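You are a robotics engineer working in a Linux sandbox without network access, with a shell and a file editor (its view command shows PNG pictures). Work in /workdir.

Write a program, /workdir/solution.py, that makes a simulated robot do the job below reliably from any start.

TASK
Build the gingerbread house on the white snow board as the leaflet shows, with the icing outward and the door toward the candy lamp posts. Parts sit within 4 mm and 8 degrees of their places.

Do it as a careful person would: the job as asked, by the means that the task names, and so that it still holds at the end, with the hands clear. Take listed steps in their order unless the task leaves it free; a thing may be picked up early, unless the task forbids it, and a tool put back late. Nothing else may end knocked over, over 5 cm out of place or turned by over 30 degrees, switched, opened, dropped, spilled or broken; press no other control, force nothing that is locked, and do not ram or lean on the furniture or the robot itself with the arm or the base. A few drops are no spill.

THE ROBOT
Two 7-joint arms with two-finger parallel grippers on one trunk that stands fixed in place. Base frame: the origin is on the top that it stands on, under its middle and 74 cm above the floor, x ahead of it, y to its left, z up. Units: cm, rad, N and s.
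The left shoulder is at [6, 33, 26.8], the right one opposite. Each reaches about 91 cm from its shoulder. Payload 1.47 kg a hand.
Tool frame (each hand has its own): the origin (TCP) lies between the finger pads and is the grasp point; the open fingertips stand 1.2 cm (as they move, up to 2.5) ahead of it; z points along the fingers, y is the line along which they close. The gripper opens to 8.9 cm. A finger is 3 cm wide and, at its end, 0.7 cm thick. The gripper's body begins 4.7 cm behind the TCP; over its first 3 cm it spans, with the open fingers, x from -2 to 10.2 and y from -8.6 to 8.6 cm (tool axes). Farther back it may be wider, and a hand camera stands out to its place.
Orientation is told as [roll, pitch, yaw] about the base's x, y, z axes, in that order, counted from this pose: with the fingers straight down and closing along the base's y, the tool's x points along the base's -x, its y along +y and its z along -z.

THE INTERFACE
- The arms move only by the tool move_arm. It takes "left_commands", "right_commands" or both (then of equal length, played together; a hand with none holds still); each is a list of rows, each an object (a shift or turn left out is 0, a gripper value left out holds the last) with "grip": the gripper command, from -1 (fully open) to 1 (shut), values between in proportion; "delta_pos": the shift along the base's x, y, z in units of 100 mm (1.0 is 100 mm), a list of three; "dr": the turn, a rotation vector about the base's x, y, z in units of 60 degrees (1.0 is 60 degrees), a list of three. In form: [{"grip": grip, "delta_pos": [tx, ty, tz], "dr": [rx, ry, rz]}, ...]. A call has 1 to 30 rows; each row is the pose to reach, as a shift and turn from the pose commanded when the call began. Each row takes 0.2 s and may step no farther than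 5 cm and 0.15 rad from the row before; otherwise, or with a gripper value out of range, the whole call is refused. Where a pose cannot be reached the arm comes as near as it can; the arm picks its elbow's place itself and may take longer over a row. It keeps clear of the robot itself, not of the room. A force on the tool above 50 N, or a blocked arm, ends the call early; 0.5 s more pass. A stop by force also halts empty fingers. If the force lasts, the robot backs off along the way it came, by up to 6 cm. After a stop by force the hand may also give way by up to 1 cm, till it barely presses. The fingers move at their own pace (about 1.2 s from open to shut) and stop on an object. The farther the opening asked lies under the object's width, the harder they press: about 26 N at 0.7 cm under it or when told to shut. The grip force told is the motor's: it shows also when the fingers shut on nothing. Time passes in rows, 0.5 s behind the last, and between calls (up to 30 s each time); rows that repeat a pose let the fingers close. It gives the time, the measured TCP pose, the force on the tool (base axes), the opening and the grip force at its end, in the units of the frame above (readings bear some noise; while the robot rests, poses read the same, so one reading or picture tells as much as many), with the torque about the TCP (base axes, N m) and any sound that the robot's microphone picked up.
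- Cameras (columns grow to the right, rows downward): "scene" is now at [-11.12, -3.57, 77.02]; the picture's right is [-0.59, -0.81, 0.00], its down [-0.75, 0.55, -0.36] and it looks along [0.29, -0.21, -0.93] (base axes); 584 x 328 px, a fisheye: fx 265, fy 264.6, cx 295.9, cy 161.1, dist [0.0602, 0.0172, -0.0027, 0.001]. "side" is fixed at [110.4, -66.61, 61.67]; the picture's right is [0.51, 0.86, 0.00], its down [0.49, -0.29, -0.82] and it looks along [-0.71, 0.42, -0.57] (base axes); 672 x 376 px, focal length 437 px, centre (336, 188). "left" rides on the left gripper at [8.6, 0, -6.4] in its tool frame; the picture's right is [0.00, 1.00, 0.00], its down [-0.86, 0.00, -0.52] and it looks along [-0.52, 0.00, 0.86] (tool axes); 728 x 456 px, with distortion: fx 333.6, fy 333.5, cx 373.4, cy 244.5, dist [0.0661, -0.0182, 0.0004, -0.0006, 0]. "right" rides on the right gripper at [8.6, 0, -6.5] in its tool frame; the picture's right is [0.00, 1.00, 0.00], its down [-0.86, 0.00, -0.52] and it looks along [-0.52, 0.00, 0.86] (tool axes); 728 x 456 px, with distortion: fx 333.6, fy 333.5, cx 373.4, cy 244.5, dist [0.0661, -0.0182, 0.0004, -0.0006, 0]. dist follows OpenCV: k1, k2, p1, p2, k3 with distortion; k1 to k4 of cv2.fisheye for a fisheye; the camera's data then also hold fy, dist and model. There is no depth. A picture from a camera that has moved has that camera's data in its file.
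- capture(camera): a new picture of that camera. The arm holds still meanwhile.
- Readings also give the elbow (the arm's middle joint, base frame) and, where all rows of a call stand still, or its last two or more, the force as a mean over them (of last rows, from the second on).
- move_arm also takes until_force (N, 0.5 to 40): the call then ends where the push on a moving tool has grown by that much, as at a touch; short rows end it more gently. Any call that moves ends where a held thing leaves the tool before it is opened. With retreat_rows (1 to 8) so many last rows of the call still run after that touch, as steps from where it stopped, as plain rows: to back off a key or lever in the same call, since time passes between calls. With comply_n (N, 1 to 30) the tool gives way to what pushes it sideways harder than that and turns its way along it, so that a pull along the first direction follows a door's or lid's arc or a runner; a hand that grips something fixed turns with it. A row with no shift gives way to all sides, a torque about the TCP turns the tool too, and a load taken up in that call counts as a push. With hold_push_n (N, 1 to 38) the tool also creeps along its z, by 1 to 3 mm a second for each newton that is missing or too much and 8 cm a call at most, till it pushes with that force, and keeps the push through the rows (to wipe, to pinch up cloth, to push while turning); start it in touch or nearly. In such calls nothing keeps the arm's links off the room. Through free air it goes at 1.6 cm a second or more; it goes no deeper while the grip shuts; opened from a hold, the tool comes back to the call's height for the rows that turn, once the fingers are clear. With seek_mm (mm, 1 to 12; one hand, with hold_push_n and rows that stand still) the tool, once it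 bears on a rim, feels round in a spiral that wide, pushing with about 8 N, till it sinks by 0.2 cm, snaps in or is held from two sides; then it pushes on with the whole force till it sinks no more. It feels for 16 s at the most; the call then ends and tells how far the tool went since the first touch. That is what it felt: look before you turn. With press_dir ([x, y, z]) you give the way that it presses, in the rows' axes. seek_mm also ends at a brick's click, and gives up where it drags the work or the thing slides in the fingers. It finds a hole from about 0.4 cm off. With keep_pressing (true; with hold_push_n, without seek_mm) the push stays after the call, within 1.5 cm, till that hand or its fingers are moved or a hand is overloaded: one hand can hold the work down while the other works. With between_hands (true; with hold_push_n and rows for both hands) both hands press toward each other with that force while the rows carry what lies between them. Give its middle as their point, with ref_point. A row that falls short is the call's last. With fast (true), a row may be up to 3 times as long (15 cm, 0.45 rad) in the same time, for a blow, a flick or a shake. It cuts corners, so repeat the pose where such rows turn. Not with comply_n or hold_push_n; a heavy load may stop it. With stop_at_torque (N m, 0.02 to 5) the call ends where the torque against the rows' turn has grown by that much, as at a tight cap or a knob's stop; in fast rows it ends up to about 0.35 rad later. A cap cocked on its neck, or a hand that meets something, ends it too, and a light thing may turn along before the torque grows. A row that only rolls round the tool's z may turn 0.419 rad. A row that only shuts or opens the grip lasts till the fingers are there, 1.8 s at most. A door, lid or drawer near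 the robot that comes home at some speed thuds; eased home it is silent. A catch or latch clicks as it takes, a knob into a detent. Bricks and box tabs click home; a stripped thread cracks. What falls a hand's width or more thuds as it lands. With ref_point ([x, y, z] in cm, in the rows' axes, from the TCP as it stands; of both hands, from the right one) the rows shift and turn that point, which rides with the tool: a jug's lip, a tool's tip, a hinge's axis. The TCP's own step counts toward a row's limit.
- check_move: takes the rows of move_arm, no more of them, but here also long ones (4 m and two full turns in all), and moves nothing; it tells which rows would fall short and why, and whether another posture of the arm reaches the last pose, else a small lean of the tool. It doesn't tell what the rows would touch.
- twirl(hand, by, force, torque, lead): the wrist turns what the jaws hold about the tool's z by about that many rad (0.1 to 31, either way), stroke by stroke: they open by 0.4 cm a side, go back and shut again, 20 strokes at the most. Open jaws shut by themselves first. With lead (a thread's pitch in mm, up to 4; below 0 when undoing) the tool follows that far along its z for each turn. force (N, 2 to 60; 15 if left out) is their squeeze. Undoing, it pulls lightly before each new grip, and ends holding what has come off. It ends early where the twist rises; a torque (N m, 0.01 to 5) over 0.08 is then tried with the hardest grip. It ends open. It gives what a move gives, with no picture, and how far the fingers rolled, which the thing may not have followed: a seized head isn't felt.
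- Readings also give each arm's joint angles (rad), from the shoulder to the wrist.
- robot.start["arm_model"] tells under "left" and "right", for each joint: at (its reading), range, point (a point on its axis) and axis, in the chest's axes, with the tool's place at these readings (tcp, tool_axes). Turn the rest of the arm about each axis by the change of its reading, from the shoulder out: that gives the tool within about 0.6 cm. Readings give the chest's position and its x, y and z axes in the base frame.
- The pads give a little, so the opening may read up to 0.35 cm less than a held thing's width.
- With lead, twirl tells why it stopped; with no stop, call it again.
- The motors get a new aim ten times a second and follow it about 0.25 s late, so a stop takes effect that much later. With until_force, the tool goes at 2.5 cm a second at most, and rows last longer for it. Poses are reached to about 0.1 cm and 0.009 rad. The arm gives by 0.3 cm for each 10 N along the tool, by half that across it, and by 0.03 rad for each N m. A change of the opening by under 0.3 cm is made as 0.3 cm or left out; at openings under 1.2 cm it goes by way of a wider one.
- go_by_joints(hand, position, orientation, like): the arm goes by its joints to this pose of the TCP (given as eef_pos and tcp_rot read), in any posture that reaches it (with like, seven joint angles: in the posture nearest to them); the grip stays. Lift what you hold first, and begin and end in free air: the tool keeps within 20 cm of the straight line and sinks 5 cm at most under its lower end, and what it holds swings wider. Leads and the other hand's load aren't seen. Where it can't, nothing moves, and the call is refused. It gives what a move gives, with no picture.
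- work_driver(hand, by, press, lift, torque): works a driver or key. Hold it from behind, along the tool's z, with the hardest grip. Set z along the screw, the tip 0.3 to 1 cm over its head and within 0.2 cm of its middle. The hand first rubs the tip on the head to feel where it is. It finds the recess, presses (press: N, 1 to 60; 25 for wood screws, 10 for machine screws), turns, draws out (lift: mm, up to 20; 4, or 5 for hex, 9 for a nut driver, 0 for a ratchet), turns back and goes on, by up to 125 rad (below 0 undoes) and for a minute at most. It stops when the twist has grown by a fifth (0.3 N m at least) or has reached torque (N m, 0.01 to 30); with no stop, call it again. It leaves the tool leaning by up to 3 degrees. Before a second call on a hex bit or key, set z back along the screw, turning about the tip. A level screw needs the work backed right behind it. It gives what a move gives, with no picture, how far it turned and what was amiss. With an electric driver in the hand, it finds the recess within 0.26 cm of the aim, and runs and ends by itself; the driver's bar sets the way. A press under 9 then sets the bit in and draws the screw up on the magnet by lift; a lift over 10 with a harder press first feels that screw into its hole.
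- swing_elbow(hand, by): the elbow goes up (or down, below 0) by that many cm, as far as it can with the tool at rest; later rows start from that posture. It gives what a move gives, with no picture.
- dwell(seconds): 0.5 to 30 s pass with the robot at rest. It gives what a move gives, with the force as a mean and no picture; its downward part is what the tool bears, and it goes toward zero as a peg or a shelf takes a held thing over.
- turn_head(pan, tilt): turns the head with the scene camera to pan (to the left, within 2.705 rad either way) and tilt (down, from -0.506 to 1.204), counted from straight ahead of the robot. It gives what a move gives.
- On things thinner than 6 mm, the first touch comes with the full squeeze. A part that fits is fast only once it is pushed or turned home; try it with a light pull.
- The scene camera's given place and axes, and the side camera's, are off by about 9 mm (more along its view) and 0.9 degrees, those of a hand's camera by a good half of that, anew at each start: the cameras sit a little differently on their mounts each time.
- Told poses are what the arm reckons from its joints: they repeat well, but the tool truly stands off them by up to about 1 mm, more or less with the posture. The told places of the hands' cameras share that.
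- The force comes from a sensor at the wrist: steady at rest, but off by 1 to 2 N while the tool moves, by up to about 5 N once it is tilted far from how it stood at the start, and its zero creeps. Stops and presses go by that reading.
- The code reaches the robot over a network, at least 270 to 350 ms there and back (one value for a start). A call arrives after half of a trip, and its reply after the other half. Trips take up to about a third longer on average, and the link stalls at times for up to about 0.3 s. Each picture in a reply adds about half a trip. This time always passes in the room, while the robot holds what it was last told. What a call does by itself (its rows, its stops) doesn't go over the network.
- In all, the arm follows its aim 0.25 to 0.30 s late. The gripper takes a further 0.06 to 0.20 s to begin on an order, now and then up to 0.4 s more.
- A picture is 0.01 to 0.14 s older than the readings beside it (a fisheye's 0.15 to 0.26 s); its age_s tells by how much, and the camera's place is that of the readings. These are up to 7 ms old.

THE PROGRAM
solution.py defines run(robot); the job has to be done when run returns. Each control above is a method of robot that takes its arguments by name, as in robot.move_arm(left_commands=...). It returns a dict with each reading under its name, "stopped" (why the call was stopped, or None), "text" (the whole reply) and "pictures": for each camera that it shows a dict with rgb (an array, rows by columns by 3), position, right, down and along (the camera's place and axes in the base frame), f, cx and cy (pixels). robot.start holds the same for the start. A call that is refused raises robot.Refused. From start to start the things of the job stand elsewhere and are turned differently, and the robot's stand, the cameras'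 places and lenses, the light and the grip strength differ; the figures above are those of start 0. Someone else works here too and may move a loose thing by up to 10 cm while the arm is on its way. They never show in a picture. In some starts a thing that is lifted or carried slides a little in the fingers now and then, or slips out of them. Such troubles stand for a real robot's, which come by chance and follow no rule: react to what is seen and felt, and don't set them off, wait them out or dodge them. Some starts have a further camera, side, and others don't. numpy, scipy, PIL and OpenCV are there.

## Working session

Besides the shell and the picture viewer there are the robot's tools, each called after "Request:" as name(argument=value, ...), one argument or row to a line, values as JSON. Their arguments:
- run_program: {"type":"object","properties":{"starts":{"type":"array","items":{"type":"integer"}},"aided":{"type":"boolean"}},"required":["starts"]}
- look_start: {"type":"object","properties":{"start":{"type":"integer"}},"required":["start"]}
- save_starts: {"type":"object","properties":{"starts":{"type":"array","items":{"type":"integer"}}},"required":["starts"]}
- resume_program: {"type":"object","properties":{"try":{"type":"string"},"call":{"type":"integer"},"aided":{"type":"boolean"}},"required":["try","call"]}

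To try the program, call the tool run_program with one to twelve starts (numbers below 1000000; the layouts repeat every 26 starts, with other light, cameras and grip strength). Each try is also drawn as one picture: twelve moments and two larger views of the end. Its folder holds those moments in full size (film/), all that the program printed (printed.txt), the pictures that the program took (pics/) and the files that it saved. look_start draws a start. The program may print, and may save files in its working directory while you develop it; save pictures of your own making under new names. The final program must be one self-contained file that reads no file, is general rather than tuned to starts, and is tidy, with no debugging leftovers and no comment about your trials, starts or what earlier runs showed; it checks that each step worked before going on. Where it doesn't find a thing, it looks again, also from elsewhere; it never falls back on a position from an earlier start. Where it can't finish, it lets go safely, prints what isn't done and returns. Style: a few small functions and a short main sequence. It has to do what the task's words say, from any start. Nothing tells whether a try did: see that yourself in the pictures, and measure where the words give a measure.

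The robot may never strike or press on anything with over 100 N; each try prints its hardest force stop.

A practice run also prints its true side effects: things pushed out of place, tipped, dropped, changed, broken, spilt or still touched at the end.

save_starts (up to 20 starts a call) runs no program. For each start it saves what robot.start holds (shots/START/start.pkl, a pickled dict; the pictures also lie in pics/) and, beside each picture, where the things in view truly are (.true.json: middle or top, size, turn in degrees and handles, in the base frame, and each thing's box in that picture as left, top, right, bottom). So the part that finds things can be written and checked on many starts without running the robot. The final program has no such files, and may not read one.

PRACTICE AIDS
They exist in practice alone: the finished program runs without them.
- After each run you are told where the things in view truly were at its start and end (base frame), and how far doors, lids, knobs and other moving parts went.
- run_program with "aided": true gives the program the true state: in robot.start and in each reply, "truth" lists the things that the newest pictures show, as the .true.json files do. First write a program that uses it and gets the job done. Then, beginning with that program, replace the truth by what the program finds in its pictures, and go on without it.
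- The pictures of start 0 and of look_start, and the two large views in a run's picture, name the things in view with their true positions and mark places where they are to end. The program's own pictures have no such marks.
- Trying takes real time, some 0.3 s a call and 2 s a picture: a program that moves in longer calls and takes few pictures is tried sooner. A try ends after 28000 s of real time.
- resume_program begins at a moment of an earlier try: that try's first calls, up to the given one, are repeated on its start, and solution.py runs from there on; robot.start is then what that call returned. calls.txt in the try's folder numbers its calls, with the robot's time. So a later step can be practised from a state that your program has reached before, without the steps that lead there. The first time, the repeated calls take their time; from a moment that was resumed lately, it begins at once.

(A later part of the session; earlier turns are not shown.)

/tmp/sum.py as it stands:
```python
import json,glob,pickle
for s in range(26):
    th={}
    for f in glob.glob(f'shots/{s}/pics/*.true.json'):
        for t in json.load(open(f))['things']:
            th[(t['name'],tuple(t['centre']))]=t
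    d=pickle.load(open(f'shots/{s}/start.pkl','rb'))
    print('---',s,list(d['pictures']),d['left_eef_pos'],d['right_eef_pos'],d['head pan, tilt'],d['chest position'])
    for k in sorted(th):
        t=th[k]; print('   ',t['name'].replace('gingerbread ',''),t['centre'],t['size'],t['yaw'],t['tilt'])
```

View /tmp/a.png

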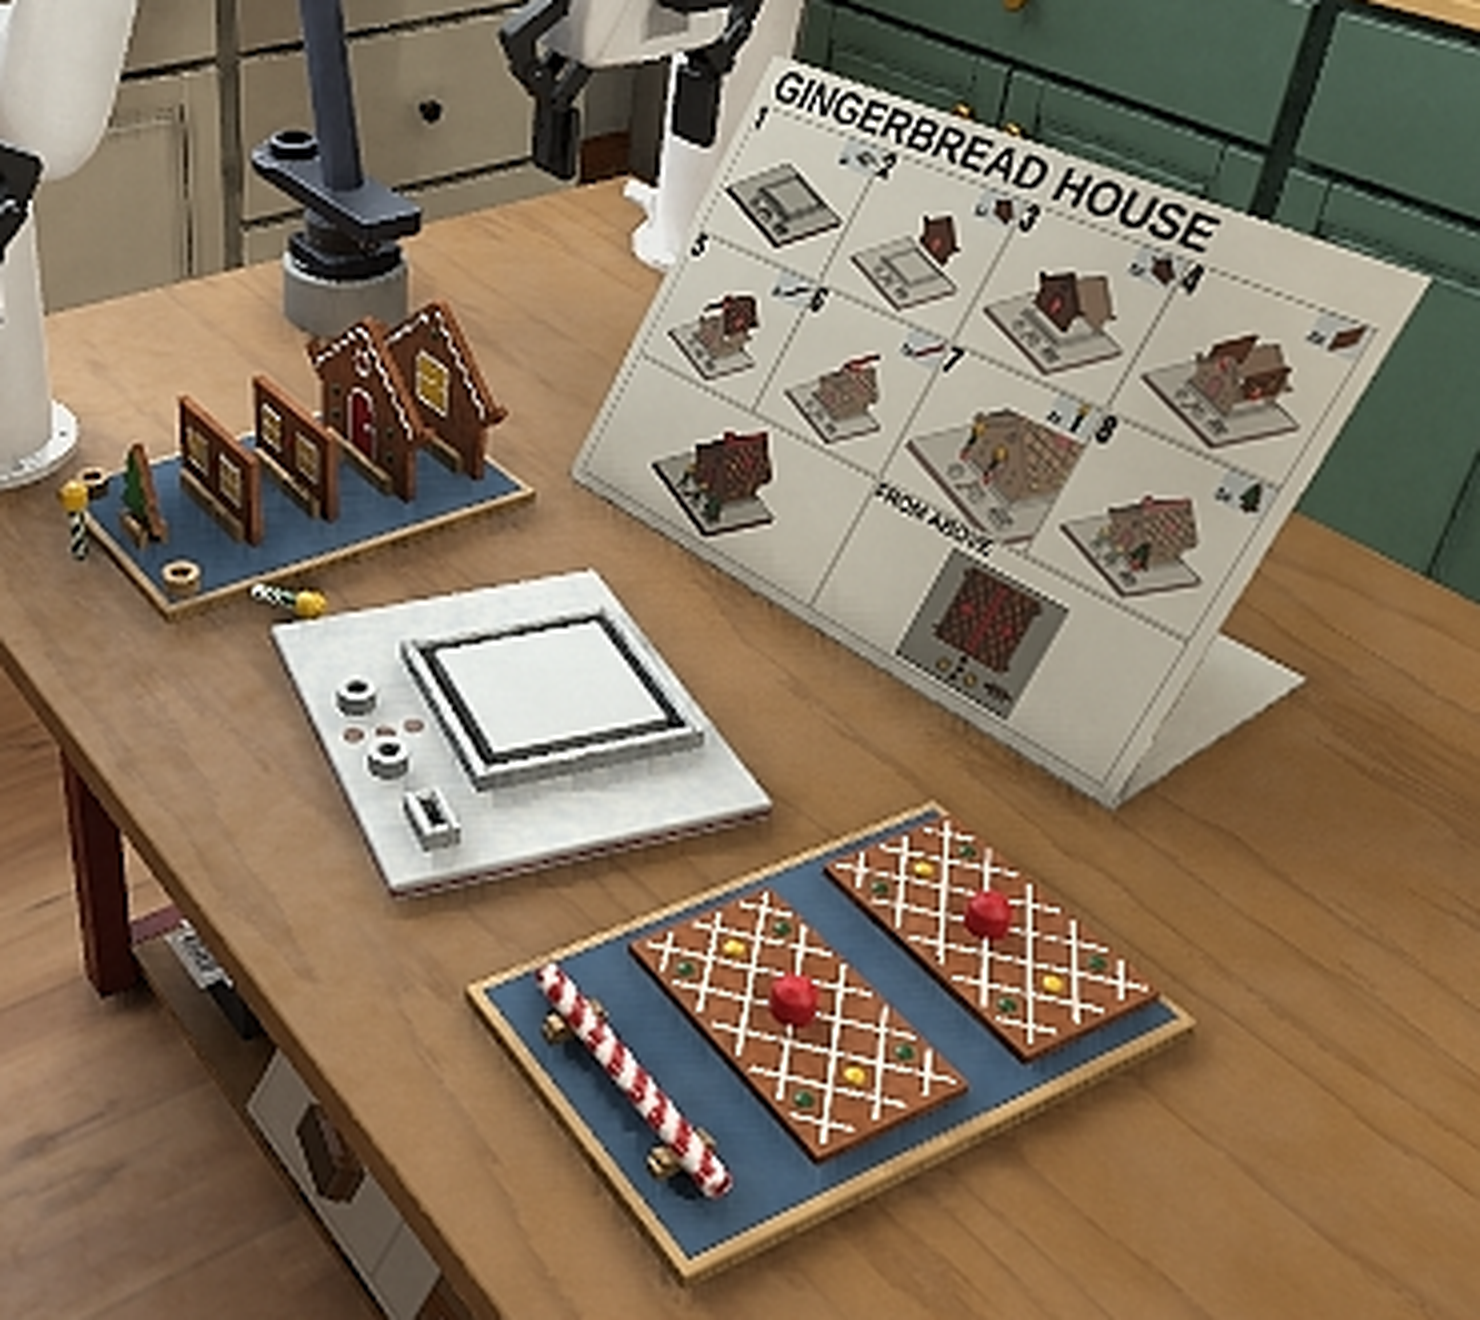

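```bash
cd /workdir; python3 - <<'E'
from PIL import Image
ss=[1,5,7,10,13,15,19,22,14]
W=Image.new('RGB',(1680,1350))
for i,s in enumerate(ss):
    im=Image.open(f'/workdir/shots/{s}/pics/000_side.png').crop((220,70,500,295)).resize((560,450),Image.LANCZOS)
    W.paste(im,((i%3)*560,(i//3)*450))
W.save('/tmp/a.png')
E
```

```text
(no output)
```

View /tmp/a.png

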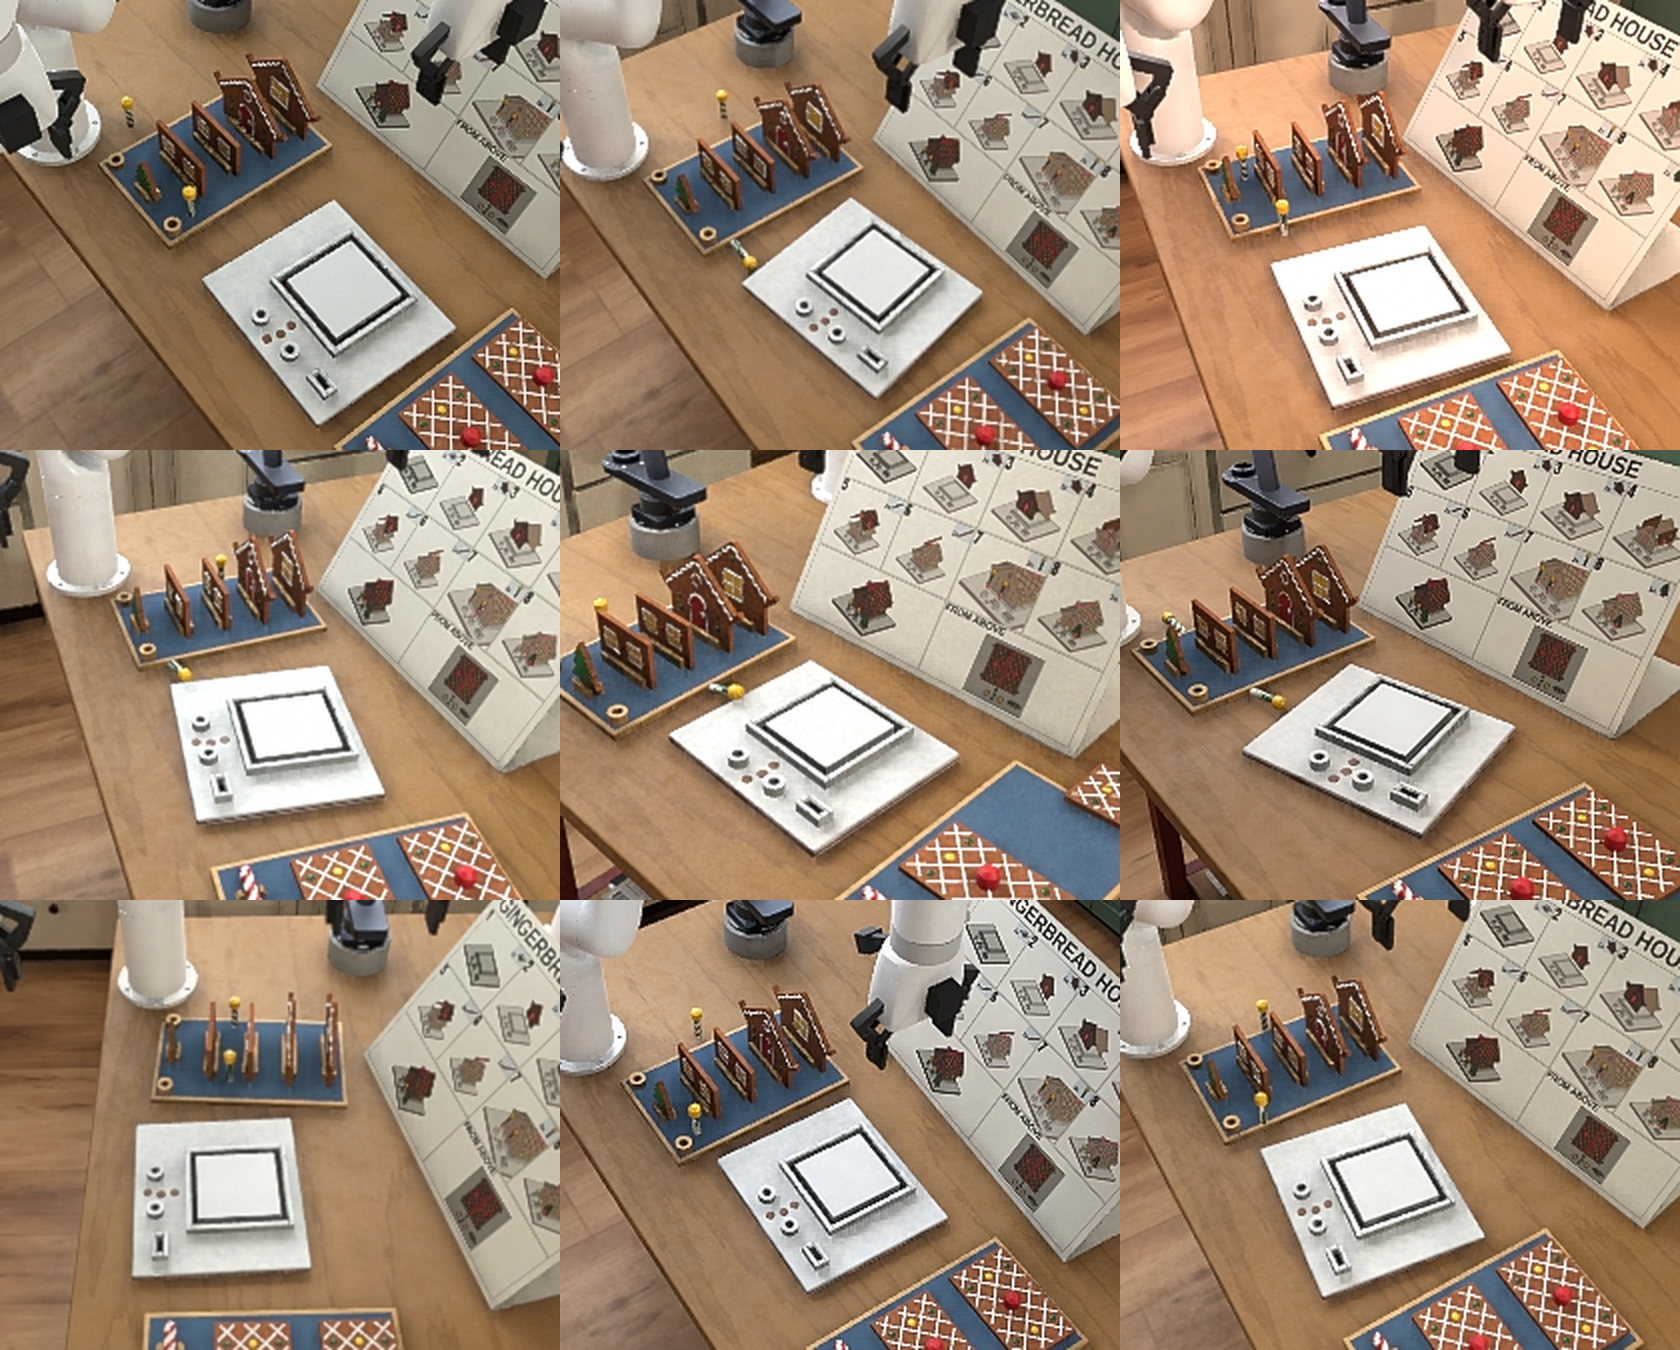

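Request:
look_start(
  start=13,
)

```text
t: 0.0
left_eef_pos: [38.94, -4.4, 27.85]
left_tcp_rot: [0.0, 0.0, 0.0]
left_contact_force: [0.0, 0.0, 0.0]
left_torque: [0.0, 0.0, 0.0]
left_grip_width: 8.87
left_finger_force: 0.1
left_joint angles: [0.756, 0.068, 0.098, 1.815, -0.007, 1.258, -2.288]
left_elbow: [10.89, 27.7, 55.71]
right_eef_pos: [43.72, -49.05, 30.12]
right_tcp_rot: [0.002, -0.002, -0.002]
right_contact_force: [0.0, 0.0, 0.0]
right_torque: [0.0, 0.0, 0.0]
right_grip_width: 8.87
right_finger_force: 0.1
right_joint angles: [-1.241, -0.326, 0.726, 2.07, 0.223, 1.325, 2.545]
right_elbow: [7.49, -26.52, 55.8]
chest position: [-0.01, -0.0, 26.78]
chest axes: [[1.0, -0.0002, 0.0], [0.0002, 1.0, 0.0], [0.0, 0.0, 1.0]]
head pan, tilt: [0.304, 1.023]
pictures: runs/003_start13/pics/000_scene.png, runs/003_start13/pics/000_right.png, runs/003_start13/pics/000_left.png, runs/003_start13/pics/000_side.png
```

View /workdir/runs/003_start13/pics/000_side.png

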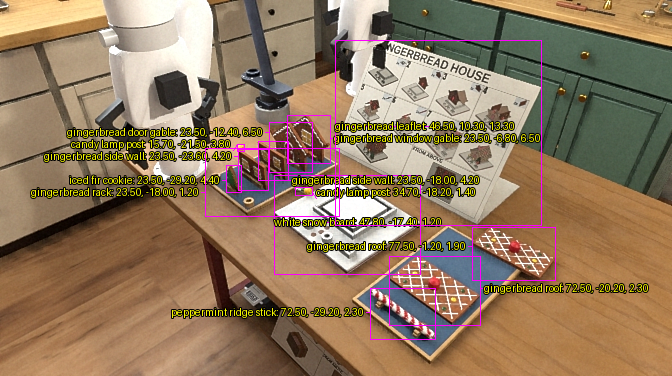

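```bash
cd /workdir; python3 /tmp/sum.py | tail -n +191 | grep -e "---" -e "ridge" -e " roof \[" -e fir -e door| cut -c1-90
```

```text
--- 13 ['scene', 'right', 'left', 'side'] [38.94, -4.4, 27.85] [43.72, -49.05, 30.12] [0.3
    door gable [23.5, -12.4, 6.5] [15.5, 0.7, 11.0] 0.0 0
    roof [72.5, -20.2, 2.3] [8.3, 13.6, 2.5] 90.0 0
    roof [77.5, -1.2, 1.9] [8.3, 13.6, 2.5] 94.0 8
    iced fir cookie [23.5, -29.2, 4.4] [5.2, 0.7, 6.8] 0.0 0
    peppermint ridge stick [72.5, -29.2, 2.3] [1.2, 1.2, 13.0] 90.0 90
--- 14 ['scene', 'right', 'left', 'side'] [38.49, -7.46, 30.8] [34.47, -44.22, 34.98] [-0.
    door gable [24.3, -12.7, 6.5] [15.5, 0.7, 11.0] -1.0 0
    roof [72.5, -20.2, 2.3] [8.3, 13.6, 2.5] 90.0 0
    roof [72.5, -8.6, 2.3] [8.3, 13.6, 2.5] 90.0 0
    iced fir cookie [24.0, -29.5, 4.4] [5.2, 0.7, 6.8] -1.0 0
    peppermint ridge stick [72.5, -29.2, 2.3] [1.2, 1.2, 13.0] 90.0 90
--- 15 ['scene', 'right', 'left', 'side'] [45.51, -8.3, 28.81] [37.3, -44.5, 30.25] [-0.66
    door gable [23.5, -12.4, 6.5] [15.5, 0.7, 11.0] 0.0 0
    roof [75.0, -21.9, 2.3] [8.3, 13.6, 2.5] 85.0 0
    roof [76.0, -10.3, 2.3] [8.3, 13.6, 2.5] 85.0 0
    iced fir cookie [23.5, -29.2, 4.4] [5.2, 0.7, 6.8] 0.0 0
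    peppermint ridge stick [74.3, -30.8, 2.3] [1.2, 1.2, 13.0] 85.0 90
--- 16 ['scene', 'right', 'left', 'side'] [45.99, -5.01, 21.95] [39.2, -50.67, 31.47] [-0.
    door gable [23.5, -12.4, 6.5] [15.5, 0.7, 11.0] 0.0 0
    roof [72.7, -8.8, 2.3] [8.3, 13.6, 2.5] 91.0 0
    roof [72.8, -20.4, 2.3] [8.3, 13.6, 2.5] 91.0 0
    iced fir cookie [23.5, -29.2, 4.4] [5.2, 0.7, 6.8] 0.0 0
    peppermint ridge stick [72.9, -29.4, 2.3] [1.2, 1.2, 13.0] 91.0 90
--- 17 ['scene', 'right', 'left', 'side'] [31.85, -3.39, 38.36] [36.24, -47.4, 36.55] [-0.
    door gable [23.5, -12.4, 6.5] [15.5, 0.7, 11.0] 0.0 0
    roof [72.5, -20.2, 2.3] [8.3, 13.6, 2.5] 90.0 0
    roof [72.5, -8.6, 2.3] [8.3, 13.6, 2.5] 90.0 0
    iced fir cookie [23.5, -29.2, 4.4] [5.2, 0.7, 6.8] 0.0 0
    peppermint ridge stick [72.5, -29.2, 2.3] [1.2, 1.2, 13.0] 90.0 90
--- 18 ['scene', 'right', 'left', 'side'] [38.54, -7.11, 31.1] [32.87, -46.95, 28.73] [-0.
    door gable [23.7, -12.3, 6.5] [15.5, 0.7, 11.0] 1.0 0
    roof [73.7, -9.3, 2.3] [8.3, 13.6, 2.5] 90.0 0
    roof [73.8, -20.9, 2.3] [8.3, 13.6, 2.5] 90.0 0
    iced fir cookie [23.9, -29.0, 4.4] [5.2, 0.7, 6.8] 1.0 0
    peppermint ridge stick [73.9, -29.9, 2.3] [1.2, 1.2, 13.0] 90.0 90
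--- 19 ['scene', 'right', 'left', 'side'] [38.57, -6.55, 35.0] [41.43, -48.88, 31.01] [-0.
    door gable [24.6, -13.2, 6.5] [15.5, 0.7, 11.0] -4.0 0
    roof [72.5, -20.2, 2.3] [8.3, 13.6, 2.5] 90.0 0
    roof [72.5, -8.6, 2.3] [8.3, 13.6, 2.5] 90.0 0
    iced fir cookie [23.5, -30.0, 4.4] [5.2, 0.7, 6.8] -4.0 0
    peppermint ridge stick [72.5, -29.2, 2.3] [1.2, 1.2, 13.0] 90.0 90
--- 20 ['scene', 'right', 'left', 'side'] [38.96, -4.07, 33.77] [37.32, -52.05, 31.26] [-0
    door gable [23.5, -12.4, 6.5] [15.5, 0.7, 11.0] 0.0 0
    roof [74.7, -8.9, 2.3] [8.3, 13.6, 2.5] 91.0 0
    roof [75.0, -20.5, 2.3] [8.3, 13.6, 2.5] 91.0 0
    iced fir cookie [23.5, -29.2, 4.4] [5.2, 0.7, 6.8] 0.0 0
    peppermint ridge stick [75.2, -29.5, 2.3] [1.2, 1.2, 13.0] 91.0 90
--- 21 ['scene', 'right', 'left', 'side'] [38.94, -4.05, 32.69] [35.73, -51.69, 33.95] [-0
    door gable [23.8, -13.2, 6.5] [15.5, 0.7, 11.0] 0.0 0
    roof [72.5, -20.2, 2.3] [8.3, 13.6, 2.5] 90.0 0
    roof [80.7, -4.7, 2.3] [8.3, 13.6, 2.5] -152.0 0
    iced fir cookie [23.8, -30.0, 4.4] [5.2, 0.7, 6.8] 0.0 0
    peppermint ridge stick [72.5, -29.2, 2.3] [1.2, 1.2, 13.0] 90.0 90
--- 22 ['scene', 'right', 'left', 'side'] [45.87, -6.31, 21.96] [37.74, -51.92, 34.96] [-0
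    door gable [24.6, -12.7, 6.5] [15.5, 0.7, 11.0] 0.0 0
    roof [72.5, -20.2, 2.3] [8.3, 13.6, 2.5] 90.0 0
    roof [72.5, -8.6, 2.3] [8.3, 13.6, 2.5] 90.0 0
    iced fir cookie [24.6, -29.5, 4.4] [5.2, 0.7, 6.8] 0.0 0
    peppermint ridge stick [72.5, -29.2, 2.3] [1.2, 1.2, 13.0] 90.0 90
--- 23 ['scene', 'right', 'left', 'side'] [38.46, -7.36, 34.36] [36.68, -42.91, 32.32] [0.
    door gable [23.5, -12.4, 6.5] [15.5, 0.7, 11.0] 0.0 0
    roof [74.8, -21.5, 2.3] [8.3, 13.6, 2.5] 85.0 0
    roof [75.8, -9.9, 2.3] [8.3, 13.6, 2.5] 85.0 0
    iced fir cookie [23.5, -29.2, 4.4] [5.2, 0.7, 6.8] 0.0 0
    peppermint ridge stick [73.9, -30.4, 2.3] [1.2, 1.2, 13.0] 85.0 90
--- 24 ['scene', 'right', 'left', 'side'] [38.78, -5.45, 33.35] [39.04, -50.81, 29.23] [-0
    door gable [23.5, -12.4, 6.5] [15.5, 0.7, 11.0] 0.0 0
    roof [75.4, -21.2, 2.3] [8.3, 13.6, 2.5] 86.0 0
    roof [76.2, -9.6, 2.3] [8.3, 13.6, 2.5] 86.0 0
    iced fir cookie [23.5, -29.2, 4.4] [5.2, 0.7, 6.8] 0.0 0
    peppermint ridge stick [74.7, -30.2, 2.3] [1.2, 1.2, 13.0] 86.0 90
--- 25 ['scene', 'right', 'left', 'side'] [45.85, -6.06, 21.96] [42.47, -47.97, 25.81] [-0
    door gable [23.5, -12.4, 6.5] [15.5, 0.7, 11.0] 0.0 0
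    roof [72.5, -20.2, 2.3] [8.3, 13.6, 2.5] 90.0 0
    roof [72.5, -8.6, 2.3] [8.3, 13.6, 2.5] 90.0 0
    iced fir cookie [23.5, -29.2, 4.4] [5.2, 0.7, 6.8] 0.0 0
    peppermint ridge stick [72.5, -29.2, 2.3] [1.2, 1.2, 13.0] 90.0 90
```

```bash
mkdir -p /workdir/dev; cd /workdir/dev; cat > kin.py <<'E'
import numpy as np, pickle
from scipy.spatial.transform import Rotation as Rot
R0=np.diag([-1.,1,-1])
def rpy(r,p,y): return Rot.from_euler('xyz',[r,p,y]).as_matrix()@R0
class Arm:
    def __init__(s,start,hand):
        m=start['arm_model'][hand]; c=np.array(start['chest position'])
        s.at=np.array(m['at']); s.rng=np.array(m['range']); s.pt=np.array(m['point'])+c
        s.ax=np.array(m['axis']); s.ax/=np.linalg.norm(s.ax,axis=1)[:,None]
        s.tcp=np.array(m['tcp'])+c; s.R=np.array(m['tool_axes']).T
    def fk(s,q):
        R=np.eye(3); t=np.zeros(3); P=[];A=[]
        for i in range(7):
            p=R@s.pt[i]+t; a=R@s.ax[i]; P.append(p);A.append(a)
            Q=Rot.from_rotvec(a*(q[i]-s.at[i])).as_matrix()
            R=Q@R; t=Q@(t-p)+p
        return R@s.tcp+t,R@s.R,np.array(P),np.array(A)
    def ik(s,p,R,q0,n=200):
        q=np.array(q0,float); q0=q.copy()
        for i in range(n):
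            x,Q,P,A=s.fk(q)
            e=np.r_[(p-x)/30,Rot.from_matrix(R@Q.T).as_rotvec()]
            J=np.vstack([np.cross(A,x-P).T/30,A.T])
            Jp=J.T@np.linalg.inv(J@J.T+1e-4*np.eye(6))
            dq=Jp@e
            if i<n-40: dq+=(np.eye(7)-Jp@J)@(np.array([0,0,-q[2],0,-q[4]*.0,0,0]))*.2
            dq*=min(1,.2/np.abs(dq).max()) if np.abs(dq).max()>0 else 1
            q=np.clip(q+dq,s.rng[:,0]+.02,s.rng[:,1]-.02)
        return q,np.linalg.norm(e[:3])*30,np.linalg.norm(e[3:])
if __name__=='__main__':
    np.set_printoptions(precision=2,suppress=True)
    st=pickle.load(open('../shots/0/start.pkl','rb'))
    a=Arm(st,'right'); l=Arm(st,'left')
    print(a.fk(np.zeros(7))); print(l.fk(np.zeros(7)))
    for p in [(23.5,-6.8,11),(23.5,-29.2,7),(23.5,-29.2,20),(30,-30,5),(17,-30,7),(12,-22,6),(50,-18,12),(72.5,-29,4),(76,-10,4),(72.5,-8.6,4),(72.5,-8.6,12)]:
        az=np.arctan2(p[1]+33,p[0]-6)
        q,e,r=a.ik(np.array(p),rpy(0,0,np.pi),[az,0,0,1.2,0,1.2,az]); print(p,q,round(e,2),round(r,3))
E
python3 kin.py
```

```text
(array([ -4.1 , -33.  , 115.04]), array([[-1.,  0.,  0.],
       [-0., -1., -0.],
       [ 0., -0.,  1.]]), array([[  5.99, -33.  ,  26.81],
       [  5.99, -33.  ,  26.81],
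       [  6.  , -33.  ,  56.12],
       [ 11.25, -33.  ,  56.12],
       [  3.51, -33.  ,  90.36],
       [  3.51, -33.  ,  90.36],
       [ -4.1 , -33.  , 100.06]]), array([[ 0.,  0.,  1.],
       [-0.,  1.,  0.],
       [ 0., -0.,  1.],
       [-0.,  1., -0.],
       [ 0.,  0.,  1.],
       [-0.,  1.,  0.],
       [ 0., -0.,  1.]]))
(array([ -4.12,  33.01, 115.04]), array([[-1., -0.,  0.],
       [ 0., -1., -0.],
       [ 0., -0.,  1.]]), array([[  5.99,  33.  ,  26.81],
       [  5.99,  33.  ,  26.81],
       [  5.99,  32.99,  56.11],
       [ 11.23,  33.  ,  56.12],
       [  3.49,  33.  ,  90.37],
       [  3.49,  33.  ,  90.37],
       [ -4.12,  33.  , 100.06]]), array([[ 0.,  0., -1.],
       [ 0.,  1.,  0.],
       [ 0.,  0., -1.],
       [ 0.,  1.,  0.],
       [ 0.,  0., -1.],
       [ 0.,  1.,  0.],
       [-0.,  0., -1.]]))
(23.5, -6.8, 11) [ 0.98 -0.33 -0.    2.75  0.    0.72  0.98] 0.0 0.0
(23.5, -29.2, 7) [ 0.21 -0.97 -0.    3.14 -0.    0.88  0.21] 5.2 0.092
(23.5, -29.2, 20) [ 0.21 -1.16 -0.    2.91  0.    1.39  0.21] 0.0 0.0
(30, -30, 5) [ 0.12 -0.41 -0.    3.04  0.    0.51  0.12] 0.0 0.0
(17, -30, 7) [ 0.27 -2.   -0.    3.14 -0.    1.84  0.27] 10.74 0.169
(12, -22, 6) [ 1.07 -2.   -0.    3.14 -0.    1.78  1.07] 12.41 0.225
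(50, -18, 12) [ 0.33  0.13 -0.    2.22  0.    0.79  0.33] 0.0 0.0
(72.5, -29, 4) [ 0.06  0.9  -0.    1.26 -0.    0.99  0.06] 0.0 0.0
(76, -10, 4) [ 0.32  1.4   0.    0.33 -0.    1.41  0.32] 1.32 0.002
(72.5, -8.6, 4) [ 0.35  1.12 -0.    0.85 -0.    1.17  0.35] 0.0 0.0
(72.5, -8.6, 12) [ 0.35  1.06  0.    0.73 -0.    1.35  0.35] 0.0 0.0
```

```bash
cd /workdir; cat > dev/base0.py <<'E'
import numpy as np, pickle
from scipy.spatial.transform import Rotation as Rot
R0=np.diag([-1.,1,-1])
D=np.radians
def rpy(r,p,y): return Rot.from_euler('xyz',[r,p,y]).as_matrix()@R0
class Arm:
    def __init__(s,robot,hand,state):
        s.robot=robot; s.hand=hand; s.st=state
        start=robot.start
        m=start['arm_model'][hand]; c=np.array(start['chest position'])
        s.at=np.array(m['at']); s.rng=np.array(m['range']); s.pt=np.array(m['point'])+c
        s.ax=np.array(m['axis']); s.ax/=np.linalg.norm(s.ax,axis=1)[:,None]
        s.tcp=np.array(m['tcp'])+c; s.R=np.array(m['tool_axes']).T
    def fk(s,q):
        R=np.eye(3); t=np.zeros(3); P=[];A=[]
        for i in range(7):
            p=R@s.pt[i]+t; a=R@s.ax[i]; P.append(p);A.append(a)
            Q=Rot.from_rotvec(a*(q[i]-s.at[i])).as_matrix()
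            R=Q@R; t=Q@(t-p)+p
        return R@s.tcp+t,R@s.R,np.array(P),np.array(A)
    def get(s,k): return s.st['r'][s.hand+'_'+k]
    def pose(s): return np.array(s.get('eef_pos')),rpy(*s.get('tcp_rot'))
    def rows(s,p,R,step=3.,rstep=.12,grip=None,rv=None):
        p0,Q=s.pose(); d=np.array(p)-p0
        if rv is None: rv=Rot.from_matrix(R@Q.T).as_rotvec()
        n=int(max(1,np.ceil(np.linalg.norm(d)/step),np.ceil(np.linalg.norm(rv)/rstep)))
        rows=[{'delta_pos':list(d*k/n/10),'dr':list(rv*k/n/D(60))} for k in range(1,n+1)]
        if grip is not None:
            for r in rows: r['grip']=grip
        return rows
    def go(s,p,R,**k):
        kw={a:k.pop(a) for a in ('until_force',) if a in k}
        while True:
            rows=s.rows(p,R,**k)
            r=s.robot.move_arm(**{s.hand+'_commands':rows[:30]},**kw); s.st['r']=r
            if len(rows)<=30 or r['stopped']: break
        pp,Q=s.pose()
        print(s.hand,'go',np.round(p,2),'err',np.round(pp-p,2),np.round(Rot.from_matrix(Q@R.T).as_rotvec(),3),r['stopped'],s.get('joint angles'),s.get('contact_force'),r['t'])
        return r
    def joints(s,p,R,like=None):
        e=Rot.from_matrix(R@R0).as_euler('xyz')
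        kw={} if like is None else {'like':[float(v) for v in like]}
        try: r=s.robot.go_by_joints(hand=s.hand,position=[float(v) for v in p],orientation=[float(v) for v in e],**kw)
        except s.robot.Refused as ex:
            print('refused',ex); return None
        s.st['r']=r
        pp,Q=s.pose()
        print(s.hand,'joints',np.round(p,2),'err',np.round(pp-p,2),np.round(Rot.from_matrix(Q@R.T).as_rotvec(),3),r['stopped'],s.get('joint angles'),r['t'])
        return r
LOG=[]
def cap(robot,cam,tag=''):
    r=robot.capture(camera=cam); r=dict(r); r['tag']=tag; LOG.append(r); return r
def save(): pickle.dump(LOG,open('log.pkl','wb'))
def camview(target,dist,yaw,pitch):
    # tool pose whose camera looks at target from dist; pitch: extra tilt toward the camera's forward direction
    R=rpy(0,-D(pitch),D(yaw)); al=R@np.array([-.52,0,.854])
    c=np.array(target)-al*dist
    return c-R@np.array([8.6,0,-6.5]),R
E
cat dev/base0.py > solution.py; cat >> solution.py <<'E'
def run(robot):
    st={'r':robot.start}
    L=Arm(robot,'left',st); A=Arm(robot,'right',st)
    p,R=L.pose(); r=L.go([p[0],p[1],40],R); print(r['text'],list(r), list(r.get('pictures',{})))
    L.go([30,30,42],R)
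    p,R=A.pose(); A.go([p[0],p[1],35],R)
    A.joints([45,-25,32],rpy(0,0,D(90)),[.2,0,0,1.8,0,1.2,1.77])
    for x in (39,51,63):
        for z,y in ((19,9),(9,4)):
            A.go(*camview([x,y+(x-51)*.087,z],21,95,30)); r=cap(robot,'right','leaf')
    print(r['text'])
    A.go([45,-22,28],rpy(0,0,D(90)))
    A.go(*camview([50,-19,1],30,90,-20)); cap(robot,'right','board')
    A.go(*camview([50,-19,1],20,90,-20)); cap(robot,'right','board')
    A.go(*camview([50,-27,1],17,90,10)); cap(robot,'right','board')
    A.go(*camview([50,-19,1],24,135,0)); cap(robot,'right','board')
    A.go(*camview([50,-19,1],24,180,-10)); cap(robot,'right','board')
    A.go(*camview([68,-19,1],32,90,-15)); cap(robot,'right','roof')
    A.go(*camview([72,-22,1],22,70,-5)); cap(robot,'right','roof')
    A.go(*camview([74,-20,2],24,30,25)); cap(robot,'right','roof')
    A.go([45,-22,28],rpy(0,0,D(90)))
    A.go(*camview([24,-18,3],32,180,0)); cap(robot,'right','rack')
    A.go(*camview([24,-18,3],28,180,20)); cap(robot,'right','rack')
    A.go(*camview([24,-12,6],24,130,20)); cap(robot,'right','rack')
    A.go(*camview([26,-25,4],22,130,20)); cap(robot,'right','rack')
    A.go([40,-22,28],rpy(0,0,D(150)))
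    A.go(*camview([24,-12,6],28,225,15)); cap(robot,'right','rack')
    cap(robot,'scene'); cap(robot,'side')
    save()
E
```

```text
(no output)
```

Request:
run_program(
  starts=[0],
  aided=true,
)

```text
start 0: the program ran to its end; ended at 73 s after 47 calls; force stops 0; side effects: none; picture: runs/004_start0/film.png
truly, at the start (base frame, cm): white snow board middle [50.2, -19.8, 1.2], turned -14.0 degrees; gingerbread window gable middle [23.5, -6.8, 6.5], turned 0.0 degrees; gingerbread door gable middle [23.5, -12.4, 6.5], turned 0.0 degrees; gingerbread side wall middle [23.5, -18.0, 4.2], turned 0.0 degrees; gingerbread side wall middle [23.5, -23.6, 4.2], turned 0.0 degrees; gingerbread roof middle [75.9, -10.2, 2.3], turned 86.0 degrees; gingerbread roof middle [75.2, -21.7, 2.3], turned 86.0 degrees; peppermint ridge stick middle [74.6, -30.7, 2.3], turned 86.0 degrees; candy lamp post middle [22.4, -33.2, 2.8], turned -145.0 degrees; candy lamp post middle [34.7, -24.9, 1.1], turned 130.0 degrees; iced fir cookie middle [23.5, -29.2, 4.4], turned 0.0 degrees; gingerbread leaflet middle [50.8, 10.9, 13.3], turned 5.0 degrees; gingerbread rack middle [23.5, -18.0, 1.2], turned 0.0 degrees
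truly, at the end (base frame, cm): white snow board middle [50.2, -19.8, 1.2], turned -14.0 degrees; gingerbread window gable middle [23.5, -6.8, 6.5], turned 0.0 degrees; gingerbread door gable middle [23.5, -12.4, 6.5], turned 0.0 degrees; gingerbread side wall middle [23.5, -18.0, 4.2], turned 0.0 degrees; gingerbread side wall middle [23.5, -23.6, 4.2], turned 0.0 degrees; gingerbread roof middle [75.9, -10.2, 2.3], turned 86.0 degrees; gingerbread roof middle [75.2, -21.7, 2.3], turned 86.0 degrees; peppermint ridge stick middle [74.6, -30.7, 2.3], turned 86.0 degrees; candy lamp post middle [22.4, -33.2, 2.8], turned -145.0 degrees; candy lamp post middle [34.7, -24.9, 1.1], turned 130.0 degrees; iced fir cookie middle [23.5, -29.2, 4.4], turned 0.0 degrees; gingerbread rack middle [23.5, -18.0, 1.2], turned 0.0 degrees; gingerbread leaflet middle [50.8, 10.9, 13.3], turned 5.0 degrees
7, 0.4] 24.2
taken
right go [ 45 -22  28] err [ 0.01 -0.05  0.03] [-0.009 -0.002 -0.005] None [0.298, -0.244, -0.017, 2.145, -0.014, 1.241, 1.861] [-0.1, 0.0, 0.1] 27.7
right go [ 50.   -19.04  21.36] err [-0.05 -0.03  0.05] [0.005 0.004 0.002] None [0.351, 0.096, 0.105, 1.967, -0.333, 1.253, 2.157] [0.0, -0.2, 0.1] 30.1
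right go [ 50.   -17.07  11.56] err [0.06 0.04 0.04] [-0.002 -0.     0.   ] None [0.377, 0.26, 0.108, 2.049, -0.394, 1.038, 2.292] [0.0, -0.1, 0.4] 32.3
right go [ 50.   -28.63   8.85] err [-0.06 -0.03 -0.07] [-0.002 -0.     0.004] None [0.002, 0.131, 0.037, 2.335, 0.265, 0.688, 1.398] [-0.4, -0.2, 0.0] 34.8
right go [ 52.74 -21.74  15.  ] err [-0.01 -0.02  0.02] [ 0.     0.003 -0.003] None [0.106, 0.131, 0.133, 2.119, -0.021, 0.895, 1.04] [-0.2, -0.1, 0.2] 37.7
right go [ 51.39 -19.    15.46] err [ 0.12  0.02 -0.02] [ 0.003  0.002 -0.001] None [0.126, 0.012, 0.19, 2.302, -0.087, 0.661, 0.38] [-0.4, 0.3, 0.2] 41.2
right go [ 68.   -21.38  23.2 ] err [-0.01  0.03 -0.1 ] [-0.002  0.    -0.002] None [0.29, 0.649, -0.016, 1.129, -0.244, 1.442, 1.89] [-0.1, -0.2, -0.3] 45.5
right go [ 71.4  -23.65  13.49] err [ 0.09 -0.03  0.22] [-0.    -0.002  0.005] None [0.185, 0.805, -0.03, 1.124, -0.059, 1.255, 2.098] [0.2, -0.4, 0.4] 47.7
right go [ 65.83 -24.72  13.04] err [-0.15  0.02 -0.1 ] [ 0.002 -0.003 -0.006] None [0.084, 0.346, 0.038, 2.042, 0.429, 0.379, 2.372] [-0.4, 0.4, 0.3] 50.8
right go [ 45 -22  28] err [ 0.01 -0.02 -0.05] [-0.005 -0.     0.001] None [0.169, -0.244, 0.098, 2.147, 0.019, 1.239, 1.827] [-0.1, -0.3, 0.3] 54.1
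right go [ 32.04 -18.    23.83] err [ 0.02  0.03 -0.07] [-0.     0.002  0.002] None [0.527, -0.599, -0.003, 2.55, -0.002, 1.192, 0.524] [-0.2, -0.7, 0.1] 57.8
right go [ 35.56 -18.    17.32] err [ 0.03 -0.03 -0.01] [-0.003  0.005  0.003] None [0.515, -0.129, -0.127, 2.318, 0.117, 1.285, 0.337] [0.0, -0.5, -0.3] 59.8
right go [ 29.42 -18.46  17.82] err [-0.06 -0.01  0.03] [-0.007 -0.002 -0.001] None [0.384, -0.538, -0.066, 2.688, 0.312, 1.14, 1.051] [-0.2, -0.3, 0.2] 62.8
right go [ 30.42 -30.26  14.58] err [ 0.01 -0.02 -0.03] [ 0.005 -0.001 -0.   ] None [0.22, -0.501, -0.316, 2.73, 0.12, 1.133, 0.764] [-0.1, -0.1, 0.2] 65.1
right go [ 40 -22  28] err [-0.01  0.07  0.09] [ 0.     0.004 -0.002] None [0.358, -0.407, -0.037, 2.285, -0.014, 1.267, 0.853] [0.1, -0.1, 0.0] 67.9
right go [31.26 -4.74 21.28] err [-0.01  0.   -0.04] [ 0.002 -0.005  0.004] None [0.686, -0.08, 0.145, 2.142, 0.021, 1.333, 0.033] [0.0, -0.3, 0.1] 71.2
```

```bash
cd /workdir/runs/004_start0; ls . pics; head -c 3500 printed.txt
```

```text
.:
calls.txt
film
film.png
log.pkl
pics
printed.txt
solution.py

pics:
000_left.json
000_left.png
000_right.json
000_right.png
000_scene.json
000_scene.png
000_side.json
000_side.png
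008_right.json
008_right.png
010_right.json
010_right.png
013_right.json
013_right.png
015_right.json
015_right.png
017_right.json
017_right.png
020_right.json
020_right.png
024_right.json
024_right.png
026_right.json
026_right.png
029_right.json
029_right.png
031_right.json
031_right.png
034_right.json
034_right.png
037_right.json
037_right.png
039_right.json
039_right.png
042_right.json
042_right.png
046_right.json
046_right.png
048_right.json
048_right.png
050_right.json
050_right.png
053_right.json
053_right.png
057_right.json
057_right.png
058_scene.json
058_scene.png
059_side.json
059_side.png
left go [38.79 -5.31 40.  ] err [-0.07 -0.01 -0.08] [0. 0. 0.] None [0.756, 0.131, 0.12, 1.391, -0.014, 1.623, -2.267] [-0.1, 0.0, -0.4] 1.8
t: 1.8
left_eef_pos: [38.72, -5.32, 39.92]
left_tcp_rot: [0.0, 0.002, 0.0]
left_contact_force: [-0.1, 0.0, -0.4]
left_torque: [0.0, -0.01, 0.0]
left_grip_width: 8.89
left_finger_force: 0.1
left_joint angles: [0.756, 0.131, 0.12, 1.391, -0.014, 1.623, -2.267]
left_elbow: [12.1, 26.39, 55.19]
right_eef_pos: [40.1, -48.69, 26.74]
right_tcp_rot: [-0.002, 0.0, 0.002]
right_contact_force: [0.2, 0.1, 0.0]
right_torque: [-0.01, 0.03, 0.0]
right_grip_width: 8.89
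right_finger_force: 0.0
right_joint angles: [-1.182, -0.44, 0.642, 2.264, 0.272, 1.25, 2.466]
right_elbow: [5.59, -23.8, 55.1]
left joints allow a turn about the tool's z of: [0.698, -5.236]
chest position: [-0.01, -0.0, 26.81]
chest axes: [[1.0, 0.0, 0.0], [0.0, 1.0, 0.0], [0.0, 0.0, 1.0]]
head pan, tilt: [-0.632, 1.201] ['stopped', 'text', 't', 'left_eef_pos', 'left_tcp_rot', 'left_contact_force', 'left_torque', 'left_grip_width', 'left_finger_force', 'left_joint angles', 'left_elbow', 'right_eef_pos', 'right_tcp_rot', 'right_contact_force', 'right_torque', 'right_grip_width', 'right_finger_force', 'right_joint angles', 'right_elbow', "left joints allow a turn about the tool's z of", 'chest position', 'chest axes', 'head pan, tilt', 'truth', 'pictures'] []
left go [30 30 42] err [-0.01  0.09  0.02] [-0.002 -0.     0.   ] None [0.562, -0.756, -0.229, 2.086, -0.157, 1.796, -2.784] [-0.3, -0.1, 0.0] 5.2
right go [ 40.11 -48.69  35.  ] err [-0.09  0.   -0.04] [ 0.    -0.002 -0.002] None [-1.182, -0.438, 0.586, 2.035, 0.239, 1.48, 2.478] [-0.1, 0.1, -0.1] 6.7
right joints [ 45 -25  32] err [ 0.   -0.06 -0.04] [-0.002 -0.002  0.   ] None [0.182, -0.276, 0.019, 2.063, 0.003, 1.354, 1.77] 9.3
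right go [39.67  0.26 27.74] err [-0.    0.12 -0.05] [-0.002  0.004  0.002] None [0.41, -0.199, 0.182, 2.222, 0.618, 0.946, 1.749] [-0.3, 0.3, 0.0] 12.1
right go [39.67 -4.74 17.74] err [ 0.02 -0.1   0.15] [0.001 0.004 0.002] None [0.391, -0.154, 0.129, 2.449, 0.756, 0.763, 1.468] [-0.2, 0.3, 0.5] 14.5
right go [51.67  1.3  27.74] err [-0.    0.05 -0.07] [-0.001 -0.008  0.   ] None [0.372, 0.155, 0.12, 1.824, 0.546, 1.011, 1.71] [-0.2, 0.2, 0.4] 17.1
right go [51.67 -3.7  17.74] err [-0.06 -0.04  0.07] [ 0.003  0.    -0.007] None [0.314, 0.195, 0.105, 2.042, 0.665, 0.838, 1.468] [-0.4, 0.2, 0.3] 19.4
right go [63.67  2.35 27.74] err [ 0.02 -0.01 -0.04] [0.001 0.002 0.001] None [0.342, 0.586, 0.08, 1.206, 0.485, 1.218, 1.747] [-0.1, 0.3, 0.5] 22.0
right go [63.67 -2.65 17.74] err [-0.01  0.08 -0.03] [0.005 0.    0.002] None [0.271, 0.574, 0.084, 1.491, 0.557, 1.012, 1.534] [-0.4, 0.7, 0.4] 24.2
taken
right go [ 45 -22  28] err [ 0.01 -0.05  0.03] [-0.009 -0.002 -0.005] None [0.298, -0.244, -0.017, 2.145, -0.014, 1.241, 1.861] [-0.1, 0.0, 0.1] 27.7
right go [ 50.   -19.04  21.36] err [-0.05 -0.03  0.05] [0.005 0.004 0.002] None [0.351, 0.096, 0.105, 1.967, -0.333, 1.253, 2.157] [0.0, -0.2, 0.1] 30.1
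right go [ 50.   -17.07  11.56] err [0.06 0.04 0.04] [-0.002 -0.     0.   ] None [0.377, 0.26, 0.108, 2.049, -0.394, 1.038, 2.292] [0.0, -0.1, 0.4] 32.3
right go [ 50.   -28.63   8.85] err [-0.06 -0.03 -0.07] [-0.002 -0.     0.004] None [0.002, 0.131, 0.037, 2.335, 0.265, 0.688, 1.398] [-0.4, -0.2, 0.0] 34.8
right go [ 52.74 -21.74  15.  ] err [-0.01 -0.02  0.02] [ 0.     0.003 -0.003] None [0.106, 0.131, 0.133, 2.119, -0.021, 0.895, 1.04] [-0.2, -0.1, 0.2] 37.7
right go [ 
```

```bash
cd /workdir/dev; cat > mont.py <<'E'
import sys
from PIL import Image
def mont(files,out='/tmp/a.png',cols=2,scale=1.0):
    ims=[Image.open(f).convert('RGB') if isinstance(f,str) else Image.fromarray(f) for f in files]
    ims=[i.resize((int(i.width*scale),int(i.height*scale)),Image.LANCZOS) for i in ims]
    w=max(i.width for i in ims);h=max(i.height for i in ims)
    W=Image.new('RGB',(w*cols,h*((len(ims)+cols-1)//cols)))
    for k,i in enumerate(ims): W.paste(i,((k%cols)*w,(k//cols)*h))
    W.save(out)
if __name__=='__main__':
    mont(sys.argv[4:],sys.argv[1],int(sys.argv[2]),float(sys.argv[3]))
E
P=../runs/004_start0/pics; python3 mont.py /tmp/a.png 2 1.1 $P/0{08,10,13,15,17,20}_right.png; python3 mont.py /tmp/b.png 2 1.1 $P/0{24,26,29,31,37,42}_right.png; python3 mont.py /tmp/c.png 2 1.1 $P/0{39,46,48,50,53,57}_right.png
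```

```text
(no output)
```

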